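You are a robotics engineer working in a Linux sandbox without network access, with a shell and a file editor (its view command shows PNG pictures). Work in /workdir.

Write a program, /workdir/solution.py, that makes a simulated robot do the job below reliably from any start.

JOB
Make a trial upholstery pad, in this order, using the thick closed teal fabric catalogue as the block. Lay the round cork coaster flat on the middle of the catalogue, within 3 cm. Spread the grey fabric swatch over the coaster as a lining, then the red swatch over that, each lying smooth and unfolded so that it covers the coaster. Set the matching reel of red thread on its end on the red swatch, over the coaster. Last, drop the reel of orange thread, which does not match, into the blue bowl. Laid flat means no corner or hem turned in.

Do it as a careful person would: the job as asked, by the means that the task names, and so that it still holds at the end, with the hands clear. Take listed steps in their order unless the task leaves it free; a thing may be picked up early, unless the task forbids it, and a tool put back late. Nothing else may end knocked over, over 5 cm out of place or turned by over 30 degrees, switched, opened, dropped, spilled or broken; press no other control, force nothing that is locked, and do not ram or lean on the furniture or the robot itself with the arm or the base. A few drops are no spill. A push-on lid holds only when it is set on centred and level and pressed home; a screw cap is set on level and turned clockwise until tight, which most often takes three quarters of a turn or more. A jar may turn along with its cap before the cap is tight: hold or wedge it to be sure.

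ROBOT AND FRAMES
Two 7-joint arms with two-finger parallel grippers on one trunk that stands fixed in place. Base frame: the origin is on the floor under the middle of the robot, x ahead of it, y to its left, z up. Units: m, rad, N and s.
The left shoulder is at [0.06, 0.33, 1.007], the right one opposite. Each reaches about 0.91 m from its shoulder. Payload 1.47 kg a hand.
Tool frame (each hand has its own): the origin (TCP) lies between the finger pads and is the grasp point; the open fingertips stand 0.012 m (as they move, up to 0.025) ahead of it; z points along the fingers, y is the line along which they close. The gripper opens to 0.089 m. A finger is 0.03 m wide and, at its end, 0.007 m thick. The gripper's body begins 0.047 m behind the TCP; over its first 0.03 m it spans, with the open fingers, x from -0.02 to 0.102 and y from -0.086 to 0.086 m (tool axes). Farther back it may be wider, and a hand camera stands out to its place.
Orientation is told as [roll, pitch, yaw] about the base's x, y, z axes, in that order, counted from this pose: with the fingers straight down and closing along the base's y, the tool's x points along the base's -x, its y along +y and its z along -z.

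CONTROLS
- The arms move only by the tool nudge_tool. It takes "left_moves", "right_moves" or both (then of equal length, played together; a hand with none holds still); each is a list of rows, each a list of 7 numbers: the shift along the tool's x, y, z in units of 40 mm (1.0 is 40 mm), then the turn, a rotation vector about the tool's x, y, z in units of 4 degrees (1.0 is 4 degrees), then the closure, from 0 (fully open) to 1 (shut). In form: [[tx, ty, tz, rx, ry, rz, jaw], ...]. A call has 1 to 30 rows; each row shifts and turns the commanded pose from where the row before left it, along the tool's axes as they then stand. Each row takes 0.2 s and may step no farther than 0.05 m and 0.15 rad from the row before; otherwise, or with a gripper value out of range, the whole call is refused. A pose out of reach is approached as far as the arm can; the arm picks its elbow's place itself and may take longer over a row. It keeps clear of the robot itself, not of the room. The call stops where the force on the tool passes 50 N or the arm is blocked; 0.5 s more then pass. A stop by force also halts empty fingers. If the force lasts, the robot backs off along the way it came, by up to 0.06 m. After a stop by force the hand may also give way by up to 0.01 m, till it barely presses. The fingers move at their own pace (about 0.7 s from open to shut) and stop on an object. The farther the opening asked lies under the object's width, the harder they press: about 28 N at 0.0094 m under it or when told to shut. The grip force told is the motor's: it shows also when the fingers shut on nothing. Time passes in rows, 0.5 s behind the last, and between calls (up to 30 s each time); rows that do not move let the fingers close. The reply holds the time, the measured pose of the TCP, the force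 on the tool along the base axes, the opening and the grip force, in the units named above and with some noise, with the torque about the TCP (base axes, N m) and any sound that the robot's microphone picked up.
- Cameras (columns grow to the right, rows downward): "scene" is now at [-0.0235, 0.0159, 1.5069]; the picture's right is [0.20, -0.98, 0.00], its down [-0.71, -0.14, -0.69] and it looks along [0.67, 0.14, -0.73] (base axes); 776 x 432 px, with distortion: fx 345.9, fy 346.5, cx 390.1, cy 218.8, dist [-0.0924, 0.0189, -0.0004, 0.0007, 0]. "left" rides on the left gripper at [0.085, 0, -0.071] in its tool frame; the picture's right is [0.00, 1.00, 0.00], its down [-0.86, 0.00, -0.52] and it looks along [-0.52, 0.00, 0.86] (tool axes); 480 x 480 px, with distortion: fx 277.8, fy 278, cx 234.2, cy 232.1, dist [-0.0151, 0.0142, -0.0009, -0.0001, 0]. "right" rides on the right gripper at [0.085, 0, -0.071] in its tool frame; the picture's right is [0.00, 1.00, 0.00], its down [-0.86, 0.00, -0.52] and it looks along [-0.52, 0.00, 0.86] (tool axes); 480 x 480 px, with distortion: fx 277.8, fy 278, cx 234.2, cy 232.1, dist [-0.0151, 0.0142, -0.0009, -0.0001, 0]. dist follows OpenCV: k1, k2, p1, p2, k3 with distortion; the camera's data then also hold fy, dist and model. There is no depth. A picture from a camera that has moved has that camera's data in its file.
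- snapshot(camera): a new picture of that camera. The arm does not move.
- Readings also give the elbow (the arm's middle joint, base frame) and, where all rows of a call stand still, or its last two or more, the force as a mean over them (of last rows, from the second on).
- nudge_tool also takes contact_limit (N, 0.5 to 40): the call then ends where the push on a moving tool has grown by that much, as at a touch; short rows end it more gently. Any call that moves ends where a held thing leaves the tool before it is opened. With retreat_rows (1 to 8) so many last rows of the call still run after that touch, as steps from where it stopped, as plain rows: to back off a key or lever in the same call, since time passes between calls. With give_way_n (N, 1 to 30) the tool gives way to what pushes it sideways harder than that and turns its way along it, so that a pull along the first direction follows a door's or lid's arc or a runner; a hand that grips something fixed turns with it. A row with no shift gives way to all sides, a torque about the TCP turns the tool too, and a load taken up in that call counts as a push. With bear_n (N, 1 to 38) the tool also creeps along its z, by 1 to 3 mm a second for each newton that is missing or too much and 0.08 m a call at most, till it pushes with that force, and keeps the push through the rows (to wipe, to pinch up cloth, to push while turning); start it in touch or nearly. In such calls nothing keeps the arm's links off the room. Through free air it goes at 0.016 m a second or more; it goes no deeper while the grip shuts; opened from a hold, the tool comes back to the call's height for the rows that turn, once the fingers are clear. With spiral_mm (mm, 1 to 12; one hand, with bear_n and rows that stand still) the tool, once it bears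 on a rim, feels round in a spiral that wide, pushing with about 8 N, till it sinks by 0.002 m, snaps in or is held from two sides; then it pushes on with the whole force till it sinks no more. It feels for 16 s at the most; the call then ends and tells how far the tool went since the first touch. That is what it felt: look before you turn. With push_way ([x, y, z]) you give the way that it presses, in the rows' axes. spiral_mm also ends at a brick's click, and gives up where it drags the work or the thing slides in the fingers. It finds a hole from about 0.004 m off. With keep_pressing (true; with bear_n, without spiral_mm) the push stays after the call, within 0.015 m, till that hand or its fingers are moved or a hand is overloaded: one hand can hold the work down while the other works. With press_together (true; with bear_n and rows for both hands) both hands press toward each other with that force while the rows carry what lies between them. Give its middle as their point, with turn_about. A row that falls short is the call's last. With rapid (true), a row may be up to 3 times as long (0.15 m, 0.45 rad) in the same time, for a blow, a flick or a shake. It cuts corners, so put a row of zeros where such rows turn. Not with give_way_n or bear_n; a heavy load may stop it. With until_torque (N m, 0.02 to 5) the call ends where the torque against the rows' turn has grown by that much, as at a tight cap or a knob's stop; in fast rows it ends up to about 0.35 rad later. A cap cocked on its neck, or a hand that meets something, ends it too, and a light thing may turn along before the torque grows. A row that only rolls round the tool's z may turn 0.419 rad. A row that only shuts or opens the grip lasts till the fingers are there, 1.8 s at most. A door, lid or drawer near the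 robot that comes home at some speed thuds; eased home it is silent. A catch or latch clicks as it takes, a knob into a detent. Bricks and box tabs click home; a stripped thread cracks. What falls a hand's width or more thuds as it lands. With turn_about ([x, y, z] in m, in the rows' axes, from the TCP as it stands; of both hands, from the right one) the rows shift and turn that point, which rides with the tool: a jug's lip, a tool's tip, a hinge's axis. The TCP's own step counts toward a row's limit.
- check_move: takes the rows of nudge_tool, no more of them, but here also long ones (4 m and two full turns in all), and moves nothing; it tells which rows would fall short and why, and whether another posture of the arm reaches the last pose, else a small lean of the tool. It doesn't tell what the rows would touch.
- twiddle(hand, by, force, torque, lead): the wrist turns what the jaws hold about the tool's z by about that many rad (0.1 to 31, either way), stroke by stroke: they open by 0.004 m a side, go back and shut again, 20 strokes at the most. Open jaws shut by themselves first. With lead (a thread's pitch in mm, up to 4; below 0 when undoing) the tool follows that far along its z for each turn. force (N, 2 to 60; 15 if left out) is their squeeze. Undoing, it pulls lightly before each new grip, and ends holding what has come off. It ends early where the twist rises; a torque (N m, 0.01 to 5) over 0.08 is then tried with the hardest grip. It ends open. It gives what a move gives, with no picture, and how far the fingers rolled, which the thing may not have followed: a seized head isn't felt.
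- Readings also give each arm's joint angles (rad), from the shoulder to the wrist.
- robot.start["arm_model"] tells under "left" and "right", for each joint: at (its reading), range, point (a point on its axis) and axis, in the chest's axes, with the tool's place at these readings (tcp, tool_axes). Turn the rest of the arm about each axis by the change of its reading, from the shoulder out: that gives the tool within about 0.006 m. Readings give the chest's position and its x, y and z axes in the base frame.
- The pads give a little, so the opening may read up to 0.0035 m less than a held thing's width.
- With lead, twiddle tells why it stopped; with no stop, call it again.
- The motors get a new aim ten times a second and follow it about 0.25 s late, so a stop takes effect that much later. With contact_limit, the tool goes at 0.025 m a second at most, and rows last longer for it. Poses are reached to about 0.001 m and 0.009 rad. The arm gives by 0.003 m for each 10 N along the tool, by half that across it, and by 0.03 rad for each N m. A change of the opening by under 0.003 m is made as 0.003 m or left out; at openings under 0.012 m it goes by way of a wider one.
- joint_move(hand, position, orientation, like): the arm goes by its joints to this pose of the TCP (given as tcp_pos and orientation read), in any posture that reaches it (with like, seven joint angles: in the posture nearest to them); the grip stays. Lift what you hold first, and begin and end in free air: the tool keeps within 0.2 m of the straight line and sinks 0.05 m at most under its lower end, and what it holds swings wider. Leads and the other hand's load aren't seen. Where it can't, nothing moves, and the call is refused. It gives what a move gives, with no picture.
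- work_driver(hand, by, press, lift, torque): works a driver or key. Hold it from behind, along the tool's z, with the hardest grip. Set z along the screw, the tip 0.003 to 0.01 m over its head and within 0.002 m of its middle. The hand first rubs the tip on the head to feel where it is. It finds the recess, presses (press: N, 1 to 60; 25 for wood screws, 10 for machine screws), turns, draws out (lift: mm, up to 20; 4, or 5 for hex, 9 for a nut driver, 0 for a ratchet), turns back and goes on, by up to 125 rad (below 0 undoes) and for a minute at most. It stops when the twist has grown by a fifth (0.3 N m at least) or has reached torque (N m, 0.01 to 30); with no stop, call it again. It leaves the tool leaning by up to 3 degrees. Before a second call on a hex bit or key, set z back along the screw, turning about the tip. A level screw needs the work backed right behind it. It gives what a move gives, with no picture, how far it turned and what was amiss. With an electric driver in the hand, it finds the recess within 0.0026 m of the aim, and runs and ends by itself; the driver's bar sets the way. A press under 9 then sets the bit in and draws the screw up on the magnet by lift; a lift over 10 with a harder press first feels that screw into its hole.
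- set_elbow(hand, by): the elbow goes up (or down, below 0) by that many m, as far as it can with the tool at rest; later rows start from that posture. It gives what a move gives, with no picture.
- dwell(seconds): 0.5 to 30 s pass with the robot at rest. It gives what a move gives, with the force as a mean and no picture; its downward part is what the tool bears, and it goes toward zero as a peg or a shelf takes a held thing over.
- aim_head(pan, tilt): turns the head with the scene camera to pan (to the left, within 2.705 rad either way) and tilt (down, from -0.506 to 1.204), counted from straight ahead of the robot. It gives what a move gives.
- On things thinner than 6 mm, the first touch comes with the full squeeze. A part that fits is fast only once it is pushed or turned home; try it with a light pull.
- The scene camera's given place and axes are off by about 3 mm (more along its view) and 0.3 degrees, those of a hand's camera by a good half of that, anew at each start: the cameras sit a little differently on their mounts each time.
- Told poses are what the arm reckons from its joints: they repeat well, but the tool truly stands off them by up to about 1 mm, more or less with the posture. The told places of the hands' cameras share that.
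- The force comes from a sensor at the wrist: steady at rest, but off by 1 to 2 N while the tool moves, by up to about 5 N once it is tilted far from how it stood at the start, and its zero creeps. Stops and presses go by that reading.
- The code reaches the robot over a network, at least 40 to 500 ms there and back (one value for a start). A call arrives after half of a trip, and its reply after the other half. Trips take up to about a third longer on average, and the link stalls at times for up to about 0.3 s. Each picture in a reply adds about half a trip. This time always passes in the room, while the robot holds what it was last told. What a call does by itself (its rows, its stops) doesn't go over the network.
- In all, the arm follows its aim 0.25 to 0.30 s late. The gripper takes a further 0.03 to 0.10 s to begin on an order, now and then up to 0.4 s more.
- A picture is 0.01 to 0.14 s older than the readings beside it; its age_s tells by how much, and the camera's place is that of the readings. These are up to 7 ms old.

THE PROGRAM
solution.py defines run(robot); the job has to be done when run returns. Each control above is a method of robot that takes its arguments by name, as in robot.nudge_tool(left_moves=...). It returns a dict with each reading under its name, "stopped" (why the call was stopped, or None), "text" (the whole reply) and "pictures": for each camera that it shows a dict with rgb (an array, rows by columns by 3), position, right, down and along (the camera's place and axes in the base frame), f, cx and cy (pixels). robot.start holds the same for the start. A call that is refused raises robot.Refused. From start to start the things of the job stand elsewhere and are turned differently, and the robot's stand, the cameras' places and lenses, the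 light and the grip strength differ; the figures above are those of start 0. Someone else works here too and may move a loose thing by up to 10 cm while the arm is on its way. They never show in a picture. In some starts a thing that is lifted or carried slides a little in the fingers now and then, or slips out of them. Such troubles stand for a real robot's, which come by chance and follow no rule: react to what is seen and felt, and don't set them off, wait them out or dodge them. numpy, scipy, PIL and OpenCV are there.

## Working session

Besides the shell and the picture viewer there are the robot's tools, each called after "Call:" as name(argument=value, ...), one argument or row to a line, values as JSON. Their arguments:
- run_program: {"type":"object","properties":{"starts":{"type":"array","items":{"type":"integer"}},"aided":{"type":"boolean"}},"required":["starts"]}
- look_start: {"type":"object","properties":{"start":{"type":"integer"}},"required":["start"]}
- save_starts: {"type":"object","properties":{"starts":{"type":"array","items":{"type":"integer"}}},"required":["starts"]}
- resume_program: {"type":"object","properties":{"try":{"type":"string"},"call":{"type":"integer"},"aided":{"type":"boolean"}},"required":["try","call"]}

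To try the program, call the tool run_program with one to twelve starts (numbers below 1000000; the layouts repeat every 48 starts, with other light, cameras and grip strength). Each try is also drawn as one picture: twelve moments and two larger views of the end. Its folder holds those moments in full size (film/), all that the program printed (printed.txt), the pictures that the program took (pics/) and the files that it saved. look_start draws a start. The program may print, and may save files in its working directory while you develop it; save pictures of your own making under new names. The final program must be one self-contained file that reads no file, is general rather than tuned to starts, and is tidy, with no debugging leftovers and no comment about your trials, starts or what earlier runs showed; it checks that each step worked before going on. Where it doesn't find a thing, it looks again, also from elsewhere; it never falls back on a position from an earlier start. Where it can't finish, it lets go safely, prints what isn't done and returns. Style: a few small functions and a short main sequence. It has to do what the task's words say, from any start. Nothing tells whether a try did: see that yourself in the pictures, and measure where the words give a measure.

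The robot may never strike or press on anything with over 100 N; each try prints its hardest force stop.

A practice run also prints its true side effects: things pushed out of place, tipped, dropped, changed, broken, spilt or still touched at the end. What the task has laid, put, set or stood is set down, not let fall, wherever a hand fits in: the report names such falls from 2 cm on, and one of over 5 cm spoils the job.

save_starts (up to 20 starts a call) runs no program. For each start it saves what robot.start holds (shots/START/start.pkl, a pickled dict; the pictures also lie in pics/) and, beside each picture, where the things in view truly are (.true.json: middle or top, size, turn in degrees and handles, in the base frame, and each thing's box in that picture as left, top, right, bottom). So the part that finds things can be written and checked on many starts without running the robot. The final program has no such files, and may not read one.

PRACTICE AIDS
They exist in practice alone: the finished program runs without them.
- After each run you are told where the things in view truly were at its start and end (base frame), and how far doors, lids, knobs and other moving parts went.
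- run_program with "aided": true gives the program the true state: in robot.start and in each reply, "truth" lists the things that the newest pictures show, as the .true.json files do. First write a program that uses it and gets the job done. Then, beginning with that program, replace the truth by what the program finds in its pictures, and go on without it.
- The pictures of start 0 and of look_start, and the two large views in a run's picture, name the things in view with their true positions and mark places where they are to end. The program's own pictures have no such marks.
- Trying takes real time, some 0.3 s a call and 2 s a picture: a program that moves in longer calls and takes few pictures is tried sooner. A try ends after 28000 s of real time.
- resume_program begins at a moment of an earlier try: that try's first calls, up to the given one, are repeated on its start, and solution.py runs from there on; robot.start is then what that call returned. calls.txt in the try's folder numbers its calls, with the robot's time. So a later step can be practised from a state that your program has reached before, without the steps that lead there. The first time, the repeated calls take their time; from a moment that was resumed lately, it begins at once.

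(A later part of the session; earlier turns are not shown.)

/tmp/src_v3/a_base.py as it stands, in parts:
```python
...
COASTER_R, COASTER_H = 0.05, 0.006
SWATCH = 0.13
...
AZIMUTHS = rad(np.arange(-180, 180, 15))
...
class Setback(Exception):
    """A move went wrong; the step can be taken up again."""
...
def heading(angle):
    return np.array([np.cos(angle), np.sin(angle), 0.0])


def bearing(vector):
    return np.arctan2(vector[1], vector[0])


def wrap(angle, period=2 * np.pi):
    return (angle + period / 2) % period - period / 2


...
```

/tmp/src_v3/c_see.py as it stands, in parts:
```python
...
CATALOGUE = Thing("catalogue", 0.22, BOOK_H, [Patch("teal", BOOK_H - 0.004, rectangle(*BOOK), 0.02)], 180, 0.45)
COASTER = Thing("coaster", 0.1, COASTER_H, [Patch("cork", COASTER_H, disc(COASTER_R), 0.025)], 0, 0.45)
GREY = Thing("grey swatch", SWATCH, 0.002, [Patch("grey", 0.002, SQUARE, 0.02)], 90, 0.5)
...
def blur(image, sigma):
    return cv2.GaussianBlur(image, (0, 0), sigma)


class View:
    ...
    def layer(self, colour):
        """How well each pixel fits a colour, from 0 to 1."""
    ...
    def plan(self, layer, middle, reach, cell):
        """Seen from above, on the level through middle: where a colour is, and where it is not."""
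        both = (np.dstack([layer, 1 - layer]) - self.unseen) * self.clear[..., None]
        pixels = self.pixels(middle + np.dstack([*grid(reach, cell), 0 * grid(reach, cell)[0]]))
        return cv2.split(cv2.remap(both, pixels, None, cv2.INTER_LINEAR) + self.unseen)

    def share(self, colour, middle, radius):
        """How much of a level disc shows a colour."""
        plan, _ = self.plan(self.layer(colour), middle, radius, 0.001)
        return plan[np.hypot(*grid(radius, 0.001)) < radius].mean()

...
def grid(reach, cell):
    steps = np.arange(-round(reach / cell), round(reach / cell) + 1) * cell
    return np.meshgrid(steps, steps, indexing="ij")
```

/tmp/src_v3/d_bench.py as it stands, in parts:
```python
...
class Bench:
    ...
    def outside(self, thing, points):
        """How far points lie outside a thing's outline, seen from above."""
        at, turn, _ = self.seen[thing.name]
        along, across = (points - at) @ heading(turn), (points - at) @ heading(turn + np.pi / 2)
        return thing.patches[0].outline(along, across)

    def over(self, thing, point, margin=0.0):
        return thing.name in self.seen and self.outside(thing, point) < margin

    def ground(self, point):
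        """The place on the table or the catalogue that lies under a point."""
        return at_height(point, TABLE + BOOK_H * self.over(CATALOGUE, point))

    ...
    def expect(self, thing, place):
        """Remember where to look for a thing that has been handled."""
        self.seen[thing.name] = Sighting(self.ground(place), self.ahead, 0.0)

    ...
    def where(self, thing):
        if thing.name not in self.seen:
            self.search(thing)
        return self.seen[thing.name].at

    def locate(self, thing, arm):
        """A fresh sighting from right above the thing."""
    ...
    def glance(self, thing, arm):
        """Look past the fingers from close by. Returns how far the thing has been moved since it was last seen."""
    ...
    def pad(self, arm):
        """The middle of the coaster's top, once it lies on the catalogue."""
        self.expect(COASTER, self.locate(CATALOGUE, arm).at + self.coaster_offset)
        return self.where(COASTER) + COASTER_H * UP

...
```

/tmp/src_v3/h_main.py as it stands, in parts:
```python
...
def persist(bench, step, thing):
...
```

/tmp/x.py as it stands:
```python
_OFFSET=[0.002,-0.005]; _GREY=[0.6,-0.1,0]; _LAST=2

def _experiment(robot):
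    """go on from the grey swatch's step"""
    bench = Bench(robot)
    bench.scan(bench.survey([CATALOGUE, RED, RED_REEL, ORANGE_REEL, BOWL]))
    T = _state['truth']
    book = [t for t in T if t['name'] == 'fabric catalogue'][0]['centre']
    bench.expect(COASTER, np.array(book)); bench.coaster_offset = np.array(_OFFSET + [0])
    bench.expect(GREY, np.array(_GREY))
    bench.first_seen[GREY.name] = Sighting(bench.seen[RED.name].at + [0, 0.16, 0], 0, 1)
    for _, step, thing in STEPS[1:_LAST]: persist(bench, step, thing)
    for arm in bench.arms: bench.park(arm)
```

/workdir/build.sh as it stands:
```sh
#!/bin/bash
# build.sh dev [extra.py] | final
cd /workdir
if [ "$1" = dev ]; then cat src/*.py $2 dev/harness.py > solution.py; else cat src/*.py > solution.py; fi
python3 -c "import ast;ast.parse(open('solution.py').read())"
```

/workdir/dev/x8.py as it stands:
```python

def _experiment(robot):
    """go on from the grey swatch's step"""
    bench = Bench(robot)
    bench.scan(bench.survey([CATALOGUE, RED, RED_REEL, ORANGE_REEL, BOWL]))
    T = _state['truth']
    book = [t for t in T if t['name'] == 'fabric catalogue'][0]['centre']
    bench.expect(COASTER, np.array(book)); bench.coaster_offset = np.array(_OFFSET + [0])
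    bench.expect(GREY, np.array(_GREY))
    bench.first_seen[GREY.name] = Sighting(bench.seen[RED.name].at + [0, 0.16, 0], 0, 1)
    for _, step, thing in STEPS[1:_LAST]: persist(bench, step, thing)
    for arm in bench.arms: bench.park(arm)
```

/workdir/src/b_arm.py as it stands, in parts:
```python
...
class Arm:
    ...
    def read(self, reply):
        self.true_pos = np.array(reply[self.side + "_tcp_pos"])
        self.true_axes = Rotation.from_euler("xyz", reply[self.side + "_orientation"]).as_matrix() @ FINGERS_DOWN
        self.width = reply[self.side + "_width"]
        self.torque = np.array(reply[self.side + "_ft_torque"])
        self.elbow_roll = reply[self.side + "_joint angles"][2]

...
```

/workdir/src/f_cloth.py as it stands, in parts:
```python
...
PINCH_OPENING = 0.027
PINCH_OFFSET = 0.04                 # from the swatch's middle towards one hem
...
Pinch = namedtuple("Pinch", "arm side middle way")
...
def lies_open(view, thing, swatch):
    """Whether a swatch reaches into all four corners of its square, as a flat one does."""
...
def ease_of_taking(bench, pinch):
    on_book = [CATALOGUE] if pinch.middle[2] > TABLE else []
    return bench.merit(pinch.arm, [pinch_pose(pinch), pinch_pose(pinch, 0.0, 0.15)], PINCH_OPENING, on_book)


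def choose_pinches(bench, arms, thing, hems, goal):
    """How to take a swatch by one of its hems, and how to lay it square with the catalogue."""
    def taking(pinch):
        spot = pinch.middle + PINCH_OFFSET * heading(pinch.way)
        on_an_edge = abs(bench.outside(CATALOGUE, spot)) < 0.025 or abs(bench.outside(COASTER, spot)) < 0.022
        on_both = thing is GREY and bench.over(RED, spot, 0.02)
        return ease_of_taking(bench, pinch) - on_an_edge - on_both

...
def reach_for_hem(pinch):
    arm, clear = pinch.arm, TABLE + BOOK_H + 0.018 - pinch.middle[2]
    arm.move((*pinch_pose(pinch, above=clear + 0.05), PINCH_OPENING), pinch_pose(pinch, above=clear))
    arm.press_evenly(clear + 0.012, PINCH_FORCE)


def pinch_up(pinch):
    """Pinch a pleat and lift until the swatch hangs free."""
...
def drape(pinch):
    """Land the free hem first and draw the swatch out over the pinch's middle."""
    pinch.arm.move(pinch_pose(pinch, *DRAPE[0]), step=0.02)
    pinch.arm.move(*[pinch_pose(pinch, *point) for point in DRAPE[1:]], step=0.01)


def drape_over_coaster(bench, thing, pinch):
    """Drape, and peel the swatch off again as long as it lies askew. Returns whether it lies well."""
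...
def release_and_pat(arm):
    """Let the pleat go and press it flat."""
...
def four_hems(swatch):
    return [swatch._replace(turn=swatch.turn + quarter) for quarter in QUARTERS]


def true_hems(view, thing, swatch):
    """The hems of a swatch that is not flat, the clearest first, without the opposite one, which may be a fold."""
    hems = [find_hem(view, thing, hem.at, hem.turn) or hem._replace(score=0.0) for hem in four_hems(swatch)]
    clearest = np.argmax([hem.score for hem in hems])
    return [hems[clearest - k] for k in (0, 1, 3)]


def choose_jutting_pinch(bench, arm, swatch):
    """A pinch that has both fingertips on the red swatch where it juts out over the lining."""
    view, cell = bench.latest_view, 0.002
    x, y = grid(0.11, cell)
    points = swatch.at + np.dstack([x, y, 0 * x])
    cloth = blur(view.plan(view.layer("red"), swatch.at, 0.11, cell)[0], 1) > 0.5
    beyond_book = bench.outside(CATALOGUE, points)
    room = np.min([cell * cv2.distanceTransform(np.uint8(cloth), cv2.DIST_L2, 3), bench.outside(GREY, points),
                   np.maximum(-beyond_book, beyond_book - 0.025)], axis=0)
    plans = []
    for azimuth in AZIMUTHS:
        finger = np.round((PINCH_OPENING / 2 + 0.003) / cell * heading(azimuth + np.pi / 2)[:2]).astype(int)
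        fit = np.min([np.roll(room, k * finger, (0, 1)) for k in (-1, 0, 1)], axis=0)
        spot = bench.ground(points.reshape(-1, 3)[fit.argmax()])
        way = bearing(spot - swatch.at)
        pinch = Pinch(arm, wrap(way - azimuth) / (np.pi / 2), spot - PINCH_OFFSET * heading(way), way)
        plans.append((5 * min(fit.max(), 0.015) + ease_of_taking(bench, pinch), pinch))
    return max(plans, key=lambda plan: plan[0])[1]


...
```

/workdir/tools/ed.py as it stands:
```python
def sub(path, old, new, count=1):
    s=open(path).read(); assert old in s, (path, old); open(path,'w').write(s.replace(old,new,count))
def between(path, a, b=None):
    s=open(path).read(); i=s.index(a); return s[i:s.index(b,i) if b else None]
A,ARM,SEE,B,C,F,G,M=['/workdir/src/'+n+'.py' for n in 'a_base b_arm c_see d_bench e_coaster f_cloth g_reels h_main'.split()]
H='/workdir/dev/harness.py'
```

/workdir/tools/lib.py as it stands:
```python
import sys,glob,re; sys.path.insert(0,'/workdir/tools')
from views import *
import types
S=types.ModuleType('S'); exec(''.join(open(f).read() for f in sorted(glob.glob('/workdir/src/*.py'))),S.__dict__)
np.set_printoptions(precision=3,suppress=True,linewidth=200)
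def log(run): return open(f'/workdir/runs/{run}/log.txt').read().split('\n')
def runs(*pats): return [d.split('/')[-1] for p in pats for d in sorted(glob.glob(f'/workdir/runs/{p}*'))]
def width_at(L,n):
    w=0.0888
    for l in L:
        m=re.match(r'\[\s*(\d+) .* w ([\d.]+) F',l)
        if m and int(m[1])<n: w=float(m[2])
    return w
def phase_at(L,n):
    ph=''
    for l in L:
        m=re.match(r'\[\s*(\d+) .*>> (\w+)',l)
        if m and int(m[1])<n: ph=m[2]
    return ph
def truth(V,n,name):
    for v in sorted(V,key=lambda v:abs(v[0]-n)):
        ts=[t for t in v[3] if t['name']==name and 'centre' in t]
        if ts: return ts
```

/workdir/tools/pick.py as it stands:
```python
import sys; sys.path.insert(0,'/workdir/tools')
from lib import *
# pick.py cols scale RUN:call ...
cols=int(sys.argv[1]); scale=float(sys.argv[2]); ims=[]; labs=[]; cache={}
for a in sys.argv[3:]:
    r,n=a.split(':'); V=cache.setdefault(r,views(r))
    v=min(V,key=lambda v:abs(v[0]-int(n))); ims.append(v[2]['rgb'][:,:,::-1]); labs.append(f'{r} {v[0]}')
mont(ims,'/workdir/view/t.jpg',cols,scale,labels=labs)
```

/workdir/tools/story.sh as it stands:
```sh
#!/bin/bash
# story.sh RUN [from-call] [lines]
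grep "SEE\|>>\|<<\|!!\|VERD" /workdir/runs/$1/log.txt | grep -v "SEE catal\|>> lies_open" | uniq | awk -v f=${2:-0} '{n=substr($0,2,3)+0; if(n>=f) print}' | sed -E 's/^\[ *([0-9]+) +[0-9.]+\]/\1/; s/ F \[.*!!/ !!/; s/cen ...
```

```bash
cd /workdir && python3 - <<'P'
import sys; sys.path.insert(0,'tools')
from ed import *
s=open(F).read(); i=s.index('def choose_jutting_pinch(')
s=s[:i]+'''def layer_below(thing):
    """The step that comes before spreading this swatch, and what it lays."""
    return (lay_coaster, COASTER) if thing is GREY else (spread, GREY)


def choose_jutting_pinch(bench, arm, thing, swatch):
    """A pinch that has both fingertips on the swatch where it juts out over the layer below."""
    view, cell = bench.latest_view, 0.002
    x, y = grid(0.11, cell)
    points = swatch.at + np.dstack([x, y, 0 * x])
    cloth = blur(view.plan(view.layer(thing.patches[0].colour), swatch.at, 0.11, cell)[0], 1) > 0.5
    cloth &= bench.outside(thing, points) < 0
    beyond_book = bench.outside(CATALOGUE, points)
    room = np.min([cell * cv2.distanceTransform(np.uint8(cloth), cv2.DIST_L2, 3),
                   bench.outside(layer_below(thing)[1], points), np.maximum(-beyond_book, beyond_book - 0.025)], axis=0)
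    plans = []
    for azimuth in AZIMUTHS:
        finger = np.round((PINCH_OPENING / 2 + 0.003) / cell * heading(azimuth + np.pi / 2)[:2]).astype(int)
        fit = np.min([np.roll(room, k * finger, (0, 1)) for k in (-1, 0, 1)], axis=0)
        spot = bench.ground(points.reshape(-1, 3)[fit.argmax()])
        way = bearing(spot - swatch.at)
        pinch = Pinch(arm, wrap(way - azimuth) / (np.pi / 2), spot - PINCH_OFFSET * heading(way), way)
        plans.append((5 * min(fit.max(), 0.015) + ease_of_taking(bench, pinch), pinch))
    return max(plans, key=lambda plan: plan[0])[1]


def put_back(bench, thing, pinch):
    """Lay the held swatch in its old place, and see that the layer below has stayed."""
    pinch = pinch._replace(middle=bench.first_seen[thing.name].at)
    drape(pinch)
    release_and_pat(pinch.arm)
    bench.expect(thing, pinch.middle)
    persist(bench, *layer_below(thing))


def spread(bench, thing):
    """Lay a swatch flat over the coaster. One that lies badly there goes back to its old place first."""
    bench.where(thing)
    arm = choose_pinches(bench, bench.arms, thing, four_hems(bench.seen[thing.name]), bench.where(COASTER))[0].arm
    goal = bench.pad(arm)
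    swatch = bench.locate(thing._replace(least_score=0.3), arm)
    flat = lies_open(bench.latest_view, thing, swatch)
    centred = bench.over(thing, goal, -COASTER_R - (0.002 if thing is GREY else 0.0))
    if flat and centred and bench.latest_view.share("cork", goal, COASTER_R) < 0.02:
        return True
    if bench.over(layer_below(thing)[1], swatch.at, SWATCH / 2):
        take, lay = choose_jutting_pinch(bench, arm, thing, swatch), None
        reach_for_hem(take)
    else:
        level = flat and abs(bench.outside(CATALOGUE, swatch.at)) > 0.06
        hems = four_hems(swatch) if level else true_hems(bench.latest_view, thing, swatch)
        take, lay = choose_pinches(bench, [arm], thing, hems, goal)
        reach_for_hem(take)
        if level and bench.glance(thing, arm).any():
            raise Setback(f"the {thing.name} has been moved")
    pinch_up(take)
    if lay and drape_over_coaster(bench, thing, lay):
        release_and_pat(arm)
        bench.expect(thing, goal)
    else:
        put_back(bench, thing, take)
    return False
'''
open(F,'w').write(s)
sub(F,'''        on_an_edge = abs(bench.outside(CATALOGUE, spot)) < 0.025 or abs(bench.outside(COASTER, spot)) < 0.022
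''','''        on_an_edge = abs(bench.outside(CATALOGUE, spot)) < 0.025
''')
sub(F,'''    """The hems of a swatch that is not flat, the clearest first, without the opposite one, which may be a fold."""''','''    """The hems of a swatch that is not flat, without the one opposite the clearest, which may be a fold."""''')
P
(echo "_OFFSET=[0.002,-0.005]; _GREY=[0.6,-0.1,0]; _LAST=2"; cat dev/x8.py) > /tmp/x.py; ./build.sh dev /tmp/x.py
```

```text
(no output)
```

Call:
resume_program(
  try="029_start38",
  call=75,
  aided=true,
)

```text
start 38: the program ran to its end; ended at 298 s after 72 calls; force stops 0; side effects: none; picture: runs/034_start38/film.png
truly, at the start (base frame, m): coaster middle [0.549, 0.273, 0.753], turned -179.0 degrees; fabric catalogue middle [0.611, -0.1, 0.764], turned -102.0 degrees; fabric swatch middle [0.796, 0.089, 0.751], its own corners [[0.729, 0.153, 0.751], [0.733, 0.024, 0.751], [0.862, 0.026, 0.751], [0.858, 0.155, 0.751]], 100% lying open; coaster top [0.549, 0.273, 0.756], turned -179.0 degrees; fabric swatch middle [0.796, -0.071, 0.751], its own corners [[0.734, -0.003, 0.752], [0.728, -0.132, 0.751], [0.857, -0.139, 0.751], [0.863, -0.01, 0.751]], 100% lying open; thread spool middle [0.455, -0.384, 0.771], turned -57.0 degrees; thread spool middle [0.504, -0.294, 0.771], turned 36.0 degrees; slop bowl middle [0.566, -0.558, 0.793], turned 100.0 degrees; fabric catalogue cover middle [0.614, -0.101, 0.776], turned to -0.0 degrees (shut 0.0, open 178.0); spare sofa leg middle [0.8, -0.26, 0.879], turned -86.0 degrees
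truly, at the end (base frame, m): fabric catalogue middle [0.611, -0.1, 0.764], turned -102.0 degrees; fabric swatch middle [0.613, -0.103, 0.784], its own corners [[0.55, -0.038, 0.781], [0.55, -0.166, 0.779], [0.679, -0.166, 0.779], [0.666, -0.037, 0.779]], 97% lying open; coaster top [0.614, -0.105, 0.784], turned -136.0 degrees; fabric swatch middle [0.796, -0.071, 0.751], its own corners [[0.734, -0.003, 0.752], [0.728, -0.132, 0.751], [0.857, -0.139, 0.751], [0.863, -0.01, 0.751]], 100% lying open; thread spool middle [0.455, -0.384, 0.771], turned -57.0 degrees; thread spool middle [0.504, -0.294, 0.771], turned 36.0 degrees; slop bowl middle [0.566, -0.558, 0.793], turned 100.0 degrees
truly, parts that move: fabric catalogue cover turns from 0 (shut) to 178 (open) degrees: -0 at the start, -0 to -0 on the way, -0 at the end; sewing drawer slides from 0 (shut) to 320 (open) mm: 0 at the start, 0 to 0 on the way, 0 at the end; dial turns from 0 (shut) to 355 (open) degrees: 0 at the start, 0 to 0 on the way, 0 at the end; sticky lint roll turns from 0 (shut) to 360 (open) degrees: -0 at the start, -0 to -0 on the way, -0 at the end
```

Call:
resume_program(
  try="029_start38",
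  call=106,
  aided=true,
)

```text
start 38: the program ran to its end; ended at 1116 s after 436 calls; force stops 0; side effects: none; picture: runs/035_start38/film.png
truly, at the start (base frame, m): coaster middle [0.549, 0.273, 0.753], turned -179.0 degrees; fabric catalogue middle [0.611, -0.1, 0.764], turned -102.0 degrees; fabric swatch middle [0.796, 0.089, 0.751], its own corners [[0.729, 0.153, 0.751], [0.733, 0.024, 0.751], [0.862, 0.026, 0.751], [0.858, 0.155, 0.751]], 100% lying open; coaster top [0.549, 0.273, 0.756], turned -179.0 degrees; fabric swatch middle [0.796, -0.071, 0.751], its own corners [[0.734, -0.003, 0.752], [0.728, -0.132, 0.751], [0.857, -0.139, 0.751], [0.863, -0.01, 0.751]], 100% lying open; thread spool middle [0.455, -0.384, 0.771], turned -57.0 degrees; thread spool middle [0.504, -0.294, 0.771], turned 36.0 degrees; slop bowl middle [0.566, -0.558, 0.793], turned 100.0 degrees; fabric catalogue cover middle [0.614, -0.101, 0.776], turned to -0.0 degrees (shut 0.0, open 178.0); spare sofa leg middle [0.8, -0.26, 0.879], turned -86.0 degrees
truly, at the end (base frame, m): coaster middle [0.611, -0.101, 0.781], turned -139.0 degrees; fabric catalogue middle [0.611, -0.1, 0.764], turned -102.0 degrees; fabric swatch middle [0.623, -0.08, 0.788], its own corners [[0.547, -0.109, 0.779], [0.661, -0.148, 0.781], [0.672, -0.092, 0.78], [0.575, -0.023, 0.779]], 70% lying open; coaster top [0.611, -0.101, 0.784], turned -139.0 degrees; fabric swatch middle [0.796, -0.071, 0.751], its own corners [[0.734, -0.003, 0.752], [0.728, -0.132, 0.751], [0.857, -0.139, 0.751], [0.863, -0.01, 0.751]], 100% lying open; thread spool middle [0.455, -0.384, 0.771], turned -57.0 degrees; thread spool middle [0.504, -0.294, 0.771], turned 36.0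 degrees; slop bowl middle [0.566, -0.558, 0.793], turned 100.0 degrees; fabric catalogue cover middle [0.614, -0.101, 0.776], turned to -0.0 degrees (shut 0.0, open 178.0); spare sofa leg middle [0.8, -0.26, 0.879], turned -86.0 degrees; spare corner block middle [0.8, -0.26, 0.769], turned -86.0 degrees; sewing drawer middle [0.67, 0.047, 0.637], slid to 0.0 (shut 0.0, open 0.32); lid middle [0.94, -0.1, 0.839], turned -90.0 degrees; upholstery button middle [0.93, -0.25, 0.758], turned -90.0 degrees
truly, parts that move: fabric catalogue cover turns from 0 (shut) to 178 (open) degrees: -0 at the start, -0 to -0 on the way, -0 at the end; sewing drawer slides from 0 (shut) to 320 (open) mm: 0 at the start, 0 to 0 on the way, 0 at the end; sticky lint roll turns from 0 (shut) to 360 (open) degrees: -0 at the start, -0 to -0 on the way, -0 at the end; dial turns from 0 (shut) to 355 (open) degrees: 0 at the start, 0 to 0 on the way, 0 at the end
ion.py", line 1141, in run
    try: globals().get('_experiment', _run)(_Spy(robot))
         ~~~~~~~~~~~~~~~~~~~~~~~~~~~~~~~~~~^^^^^^^^^^^^^
  File "solution.py", line 1062, in _experiment
    for _, step, thing in STEPS[1:_LAST]: persist(bench, step, thing)
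                                          ~~~~~~~^^^^^^^^^^^^^^^^^^^^
  File "solution.py", line 1114, in wrapped
    try: out = fn(*a, **k)
               ~~^^^^^^^^^
  File "solution.py", line 1036, in persist
    raise Trouble(f"the {thing.name} does not come to its place")
<run_path>.Trouble: the grey swatch does not come to its place
```

```bash
cd /workdir && tools/story.sh 034_start38 9 60; echo; tools/story.sh 035_start38 9 60; cat runs/03[45]_start38/log.txt | grep "bear_n" | sed -E 's/q \[.*el [0-9.]+//' | head -30
```

```text
10 SEE grey swatch 0.69 ok [ 0.602 -0.103  0.778] 9 err [ 5. -1.] [0.597, -0.102, 0.788] o0.84 t0.804
10 << lies_open False
10 >> reach_for_hem 
13 >> pinch_up 
15 >> put_back 
15 >> drape 
17 >> release_and_pat 
23 >> persist coaster
27 SEE table corner 0.60 ok [ 0.44  -0.064  0.75 ] -0 
29 SEE table corner 0.61 ok [ 0.442 -0.053  0.75 ] -0 
31 SEE coaster 0.91 ok [ 0.613 -0.106  0.778] -8 err [-1. -1.] [0.614, -0.105, 0.781] tilt=0
35 SEE grey swatch 0.69 ok [0.796 0.068 0.75 ] -5 err [-3. -4.] [0.799, 0.072, 0.757] o0.84 t0.772
35 << lies_open True
35 >> reach_for_hem 
47 SEE grey swatch 0.49 NO [0.785 0.078 0.75 ] -8 err [-15.   7.] [0.8, 0.071, 0.756] o0.84 t0.77
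47 >> pinch_up 
49 >> drape_over_coaster 
51 >> drape 
54 SEE grey swatch 0.77 ok [ 0.623 -0.098  0.778] 272 err [-0. -2.] [0.623, -0.096, 0.787] o0.87 t0.801
55 >> drape 
58 SEE grey swatch 0.77 ok [ 0.613 -0.1    0.778] 272 err [-1. -1.] [0.614, -0.099, 0.787] o0.87 t0.8
58 << drape_over_coaster True
58 >> release_and_pat 
68 SEE grey swatch 0.87 ok [ 0.614 -0.106  0.778] -0 err [ 1. -3.] [0.613, -0.103, 0.784] o0.97 t0.793
68 << lies_open True
72 VERDICT BAD coaster 6 | margin 9 open 0.97 top 0.793 | reel 219 tilt 0 | bowl 206 | setbacks 0 slips 0 drapes 3 pinches 2

10 SEE grey swatch 0.58 ok [ 0.595 -0.161  0.778] -15 err [ -3. -28.] [0.598, -0.133, 0.789] o0.75 t0.807
12 SEE grey swatch 0.59 ok [ 0.596 -0.159  0.778] -15 err [ -2. -26.] [0.598, -0.133, 0.789] o0.75 t0.807
12 << lies_open False
12 >> reach_for_hem 
24 >> pinch_up 
26 >> put_back 
26 >> drape 
28 >> release_and_pat 
34 >> persist coaster
38 SEE table corner 0.60 ok [ 0.44  -0.064  0.75 ] -0 
40 SEE table corner 0.62 ok [ 0.44  -0.056  0.75 ] -0 
42 SEE coaster 0.92 ok [ 0.612 -0.105  0.778] -8 err [-1.  0.] [0.613, -0.105, 0.781] tilt=0
46 SEE grey swatch 0.60 ok [0.79  0.109 0.75 ] 12 err [2. 8.] [0.788, 0.101, 0.757] o0.77 t0.771
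46 << lies_open False
46 SEE grey swatch 0.61 ok [0.777 0.109 0.75 ] -37 err [-11.   8.] [0.788, 0.101, 0.757] o0.77 t0.771
46 SEE grey swatch 0.89 ok [0.786 0.079 0.75 ] 85 err [ -2. -22.] [0.788, 0.101, 0.757] o0.77 t0.771
46 SEE grey swatch 0.77 ok [0.79  0.108 0.75 ] 192 err [2. 7.] [0.788, 0.101, 0.757] o0.77 t0.771
46 SEE grey swatch 0.90 ok [0.786 0.11  0.75 ] 285 err [-2.  9.] [0.788, 0.101, 0.757] o0.77 t0.771
46 >> reach_for_hem 
49 >> pinch_up 
51 >> drape_over_coaster 
53 >> drape 
56 SEE grey swatch 0.73 ok [ 0.61  -0.134  0.778] 421 err [ -5. -16.] [0.615, -0.118, 0.792] o0.71 t0.804
57 >> drape 
60 SEE grey swatch 0.72 ok [ 0.61  -0.113  0.778] 422 err [ -6. -19.] [0.616, -0.094, 0.791] o0.7 t0.804
60 << drape_over_coaster True
60 >> release_and_pat 
70 SEE grey swatch 0.60 ok [ 0.611 -0.112  0.778] -27 err [ -6. -22.] [0.617, -0.09, 0.789] o0.74 t0.801
70 << lies_open False
70 >> reach_for_hem 
79 >> pinch_up 
81 >> put_back 
81 >> drape 
83 >> release_and_pat 
89 >> persist coaster
93 SEE coaster 0.92 ok [ 0.612 -0.105  0.778] -8 err [-1.  0.] [0.613, -0.105, 0.781] tilt=0
97 SEE grey swatch 0.56 ok [0.781 0.108 0.75 ] -10 err [ 6. 12.] [0.775, 0.096, 0.756] o0.74 t0.773
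97 << lies_open False
97 SEE grey swatch 0.59 ok [0.765 0.112 0.75 ] -59 err [-10.  16.] [0.775, 0.096, 0.756] o0.74 t0.773
97 SEE grey swatch 0.93 ok [0.768 0.072 0.75 ] 71 err [ -7. -24.] [0.775, 0.096, 0.756] o0.74 t0.773
97 SEE grey swatch 0.67 ok [0.781 0.104 0.75 ] 171 err [6. 8.] [0.775, 0.096, 0.756] o0.74 t0.773
97 SEE grey swatch 0.91 ok [0.777 0.108 0.75 ] 264 err [ 2. 12.] [0.775, 0.096, 0.756] o0.74 t0.773
97 >> reach_for_hem 
104 >> pinch_up 
106 >> drape_over_coaster 
108 >> drape 
111 SEE grey swatch 0.63 ok [ 0.612 -0.074  0.778] 267 err [-3. 13.] [0.615, -0.087, 0.79] o0.64 t0.819
112 >> drape 
115 SEE grey swatch 0.64 ok [ 0.613 -0.098  0.778] 269 err [-3. 14.] [0.616, -0.112, 0.79] o0.63 t0.817
115 << drape_over_coaster True
115 >> release_and_pat 
125 SEE grey swatch 0.58 ok [ 0.617 -0.111  0.778] -3 err [ 3. 11.] [0.614, -0.122, 0.788] o0.72 t0.809
125 << lies_open False
125 >> reach_for_hem 
128 >> pinch_up 
130 >> put_back 
130 >> drape 
132 >> release_and_pat 
138 >> persist coaster
142 SEE coaster 0.92 ok [ 0.61  -0.103  0.778] -8 err [-1. -0.] [0.611, -0.103, 0.781] tilt=0
[ 13  181.7]   nudge l [ 0.558 -0.07   0.809] w 0.0272 F [-1.4  1.8  7.7]  {'bear_n': 8.0, 'T': array([-0.03,  0.12, -0.07])} 
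[ 14  189.2]   nudge l [ 0.559 -0.07   0.809] w 0.0024 F [0.1 2.  7.4]  {'bear_n': 8.0, 'T': array([-0.03,  0.12, -0.07])} 
[ 38  235.1]   nudge l [0.798 0.108 0.782] w 0.0269 F [-1.3  1.6  8. ]  {'bear_n': 8.0, 'T': array([ 0.12,  0.06, -0.02])} 
[ 40  238.1]   nudge l [0.798 0.107 0.781] w 0.0269 F [-1.   0.6  7.7]  {'bear_n': 8.0, 'T': array([-0.11,  0.08, -0.05])} 
[ 42  241.1]   nudge l [0.798 0.108 0.781] w 0.0269 F [-1.1  0.9  7.7]  {'bear_n': 8.0, 'T': array([ 0.  ,  0.06, -0.05])} 
[ 44  244.1]   nudge l [0.798 0.107 0.781] w 0.0269 F [-0.8  0.8  8. ]  {'bear_n': 8.0, 'T': array([-0.08,  0.11, -0.08])} 
[ 46  247.0]   nudge l [0.798 0.107 0.781] w 0.0264 F [-1.1  0.8  8. ]  {'bear_n': 8.0, 'T': array([-0.06,  0.09, -0.06])} 
[ 48  251.1]   nudge l [0.8   0.109 0.781] w 0.0024 F [-0.9  1.6  7.8]  {'bear_n': 8.0, 'T': array([ 0.03,  0.07, -0.02])} 
[ 15  251.9]   nudge l [ 0.632 -0.17   0.809] w 0.0272 F [-1.2  1.5  8.4]  {'bear_n': 8.0, 'T': array([ 0.  ,  0.2 , -0.04])} 
[ 17  254.8]   nudge l [ 0.633 -0.17   0.809] w 0.0272 F [-1.   1.5  8.2]  {'bear_n': 8.0, 'T': array([-0.01,  0.22, -0.06])} 
[ 19  257.8]   nudge l [ 0.633 -0.17   0.809] w 0.0272 F [-0.1  1.1  8. ]  {'bear_n': 8.0, 'T': array([ 0.02,  0.09, -0.03])} 
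[ 21  260.7]   nudge l [ 0.633 -0.17   0.809] w 0.0272 F [0.1 1.  7.8]  {'bear_n': 8.0, 'T': array([ 0.02,  0.11, -0.04])} 
[ 23  263.7]   nudge l [ 0.633 -0.171  0.809] w 0.0272 F [-1.1  1.5  8.2]  {'bear_n': 8.0, 'T': array([-0.01,  0.2 , -0.04])} 
[ 25  268.3]   nudge l [ 0.633 -0.171  0.809] w 0.0015 F [0.2 0.7 7.6]  {'bear_n': 8.0, 'T': array([-0.05,  0.14, -0.04])} 
[ 49  317.3]   nudge l [0.795 0.07  0.781] w 0.0272 F [-1.9  1.   7.8]  {'bear_n': 8.0, 'T': array([-0.05, -0.05, -0.08])} 
[ 50  320.9]   nudge l [0.796 0.07  0.781] w 0.002 F [-1.2  0.   8.5]  {'bear_n': 8.0, 'T': array([-0.06,  0.01, -0.05])} 
[ 73  365.7]   nudge l [ 0.673 -0.102  0.81 ] w 0.0272 F [-1.1  1.1  7.7]  {'bear_n': 8.0, 'T': array([ 0.06,  0.01, -0.04])} 
[ 75  368.9]   nudge l [ 0.673 -0.102  0.81 ] w 0.0272 F [-1.7  0.9  7.8]  {'bear_n': 8.0, 'T': array([ 0.02,  0.03, -0.04])} 
[ 77  371.9]   nudge l [ 0.673 -0.102  0.81 ] w 0.0272 F [-2.   1.3  7.9]  {'bear_n': 8.0, 'T': array([ 0.01,  0.02, -0.05])} 
[ 79  374.8]   nudge l [ 0.673 -0.102  0.81 ] w 0.0272 F [-1.4  0.7  7.9]  {'bear_n': 8.0, 'T': array([-0.04,  0.03, -0.03])} 
[ 80  382.4]   nudge l [ 0.675 -0.101  0.81 ] w 0.008 F [-0.3  1.2  7.8]  {'bear_n': 8.0, 'T': array([ 0.02, -0.05, -0.04])} 
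[100  421.8]   nudge l [0.78  0.11  0.782] w 0.0275 F [-1.7  2.   7.8]  {'bear_n': 8.0, 'T': array([ 0.03,  0.05, -0.05])} 
[102  424.8]   nudge l [0.78  0.11  0.782] w 0.0272 F [-1.6  1.5  8.4]  {'bear_n': 8.0, 'T': array([-0.02,  0.03, -0.04])} 
[104  427.8]   nudge l [0.781 0.11  0.782] w 0.0269 F [-0.7  0.4  7.2]  {'bear_n': 8.0, 'T': array([-0.09,  0.03, -0.05])} 
[105  435.4]   nudge l [0.782 0.111 0.782] w 0.0068 F [-0.5  2.2  7.9]  {'bear_n': 8.0, 'T': array([ 0.03, -0.06, -0.03])} 
[128  483.2]   nudge l [ 0.651 -0.153  0.809] w 0.0272 F [-1.1  1.4  7.9]  {'bear_n': 8.0, 'T': array([-0.02,  0.18, -0.03])} 
[129  490.8]   nudge l [ 0.651 -0.154  0.809] w 0.0027 F [-0.2  0.5  7.4]  {'bear_n': 8.0, 'T': array([-0.06,  0.09, -0.01])} 
[149  532.9]   nudge l [0.795 0.116 0.782] w 0.0275 F [-1.4  1.1  8.1]  {'bear_n': 8.0, 'T': array([ 0.08,  0.04, -0.01])} 
[151  535.9]   nudge l [0.795 0.115 0.782] w 0.0272 F [-1.1  0.5  7.8]  {'bear_n': 8.0, 'T': array([-0.07,  0.08, -0.05])} 
[152  539.5]   nudge l [0.796 0.116 0.781] w 0.0024 F [0.9 1.5 7.5]  {'bear_n': 8.0, 'T': array([-0.06,  0.03, -0.07])} 
```

```bash
cd /workdir && python3 tools/pick.py 4 0.9 034_start38:35 034_start38:47 034_start38:58 034_start38:68 035_start38:46 035_start38:56 035_start38:70 035_start38:97 035_start38:111 035_start38:125 035_start38:146 035_start38:430;  awk '{n=substr($0,2,3)+0; if(n>=35 && n<=48) print}' runs/034_start38/log.txt | sed -E 's/q \[.*el [0-9.]+//' | cut -c1-150
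```

```text
[ 35  225.6] SEE grey swatch 0.69 ok [0.796 0.068 0.75 ] -5 err [-3. -4.] centre=[0.799, 0.072, 0.757] lies_open=0.84 top_z=0.772
[ 35  225.6] SEE grey swatch 0.69 ok [0.796 0.068 0.75 ] -5 err [-3. -4.] centre=[0.799, 0.072, 0.757] lies_open=0.84 top_z=0.772
[ 35  225.6] >> lies_open 
[ 35  225.6] << lies_open True
[ 35  225.6] >> reach_for_hem 
[ 36  228.9]   nudge l [0.798 0.108 0.825] w 0.0264 F [0.1 0.4 0.1]  {'T': array([-0.04,  0.07, -0.04])} 
[ 37  233.1]   nudge l [0.797 0.108 0.782] w 0.0264 F [-0.3  0.6  0.7]  {'contact_limit': 2.0, 'T': array([-0.03,  0.03, -0.04])} 
[ 38  235.1]   nudge l [0.798 0.108 0.782] w 0.0269 F [-1.3  1.6  8. ]  {'bear_n': 8.0, 'T': array([ 0.12,  0.06, -0.02])} 
[ 39  236.2]   nudge l [0.798 0.107 0.781] w 0.0269 F [-0.2  0.7  7. ]  {'T': array([-0.07,  0.05, -0.03])} 
[ 40  238.1]   nudge l [0.798 0.107 0.781] w 0.0269 F [-1.   0.6  7.7]  {'bear_n': 8.0, 'T': array([-0.11,  0.08, -0.05])} 
[ 41  239.1]   nudge l [0.798 0.108 0.781] w 0.0269 F [-0.8  0.9  7.6]  {'T': array([ 0.  ,  0.06, -0.05])} 
[ 42  241.1]   nudge l [0.798 0.108 0.781] w 0.0269 F [-1.1  0.9  7.7]  {'bear_n': 8.0, 'T': array([ 0.  ,  0.06, -0.05])} 
[ 43  242.1]   nudge l [0.798 0.107 0.781] w 0.0269 F [-0.7  1.1  7.9]  {'T': array([-0.09,  0.09, -0.08])} 
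[ 44  244.1]   nudge l [0.798 0.107 0.781] w 0.0269 F [-0.8  0.8  8. ]  {'bear_n': 8.0, 'T': array([-0.08,  0.11, -0.08])} 
[ 45  245.0]   nudge l [0.798 0.108 0.781] w 0.0264 F [-1.1  0.8  8.1]  {'T': array([-0.07,  0.09, -0.07])} 
[ 46  247.0]   nudge l [0.798 0.107 0.781] w 0.0264 F [-1.1  0.8  8. ]  {'bear_n': 8.0, 'T': array([-0.06,  0.09, -0.06])} 
[ 47  247.0] SEE grey swatch 0.49 NO [0.785 0.078 0.75 ] -8 err [-15.   7.] centre=[0.8, 0.071, 0.756] lies_open=0.84 top_z=0.77
[ 47  247.0] >> pinch_up 
[ 48  251.1]   nudge l [0.8   0.109 0.781] w 0.0024 F [-0.9  1.6  7.8]  {'bear_n': 8.0, 'T': array([ 0.03,  0.07, -0.02])} 
```

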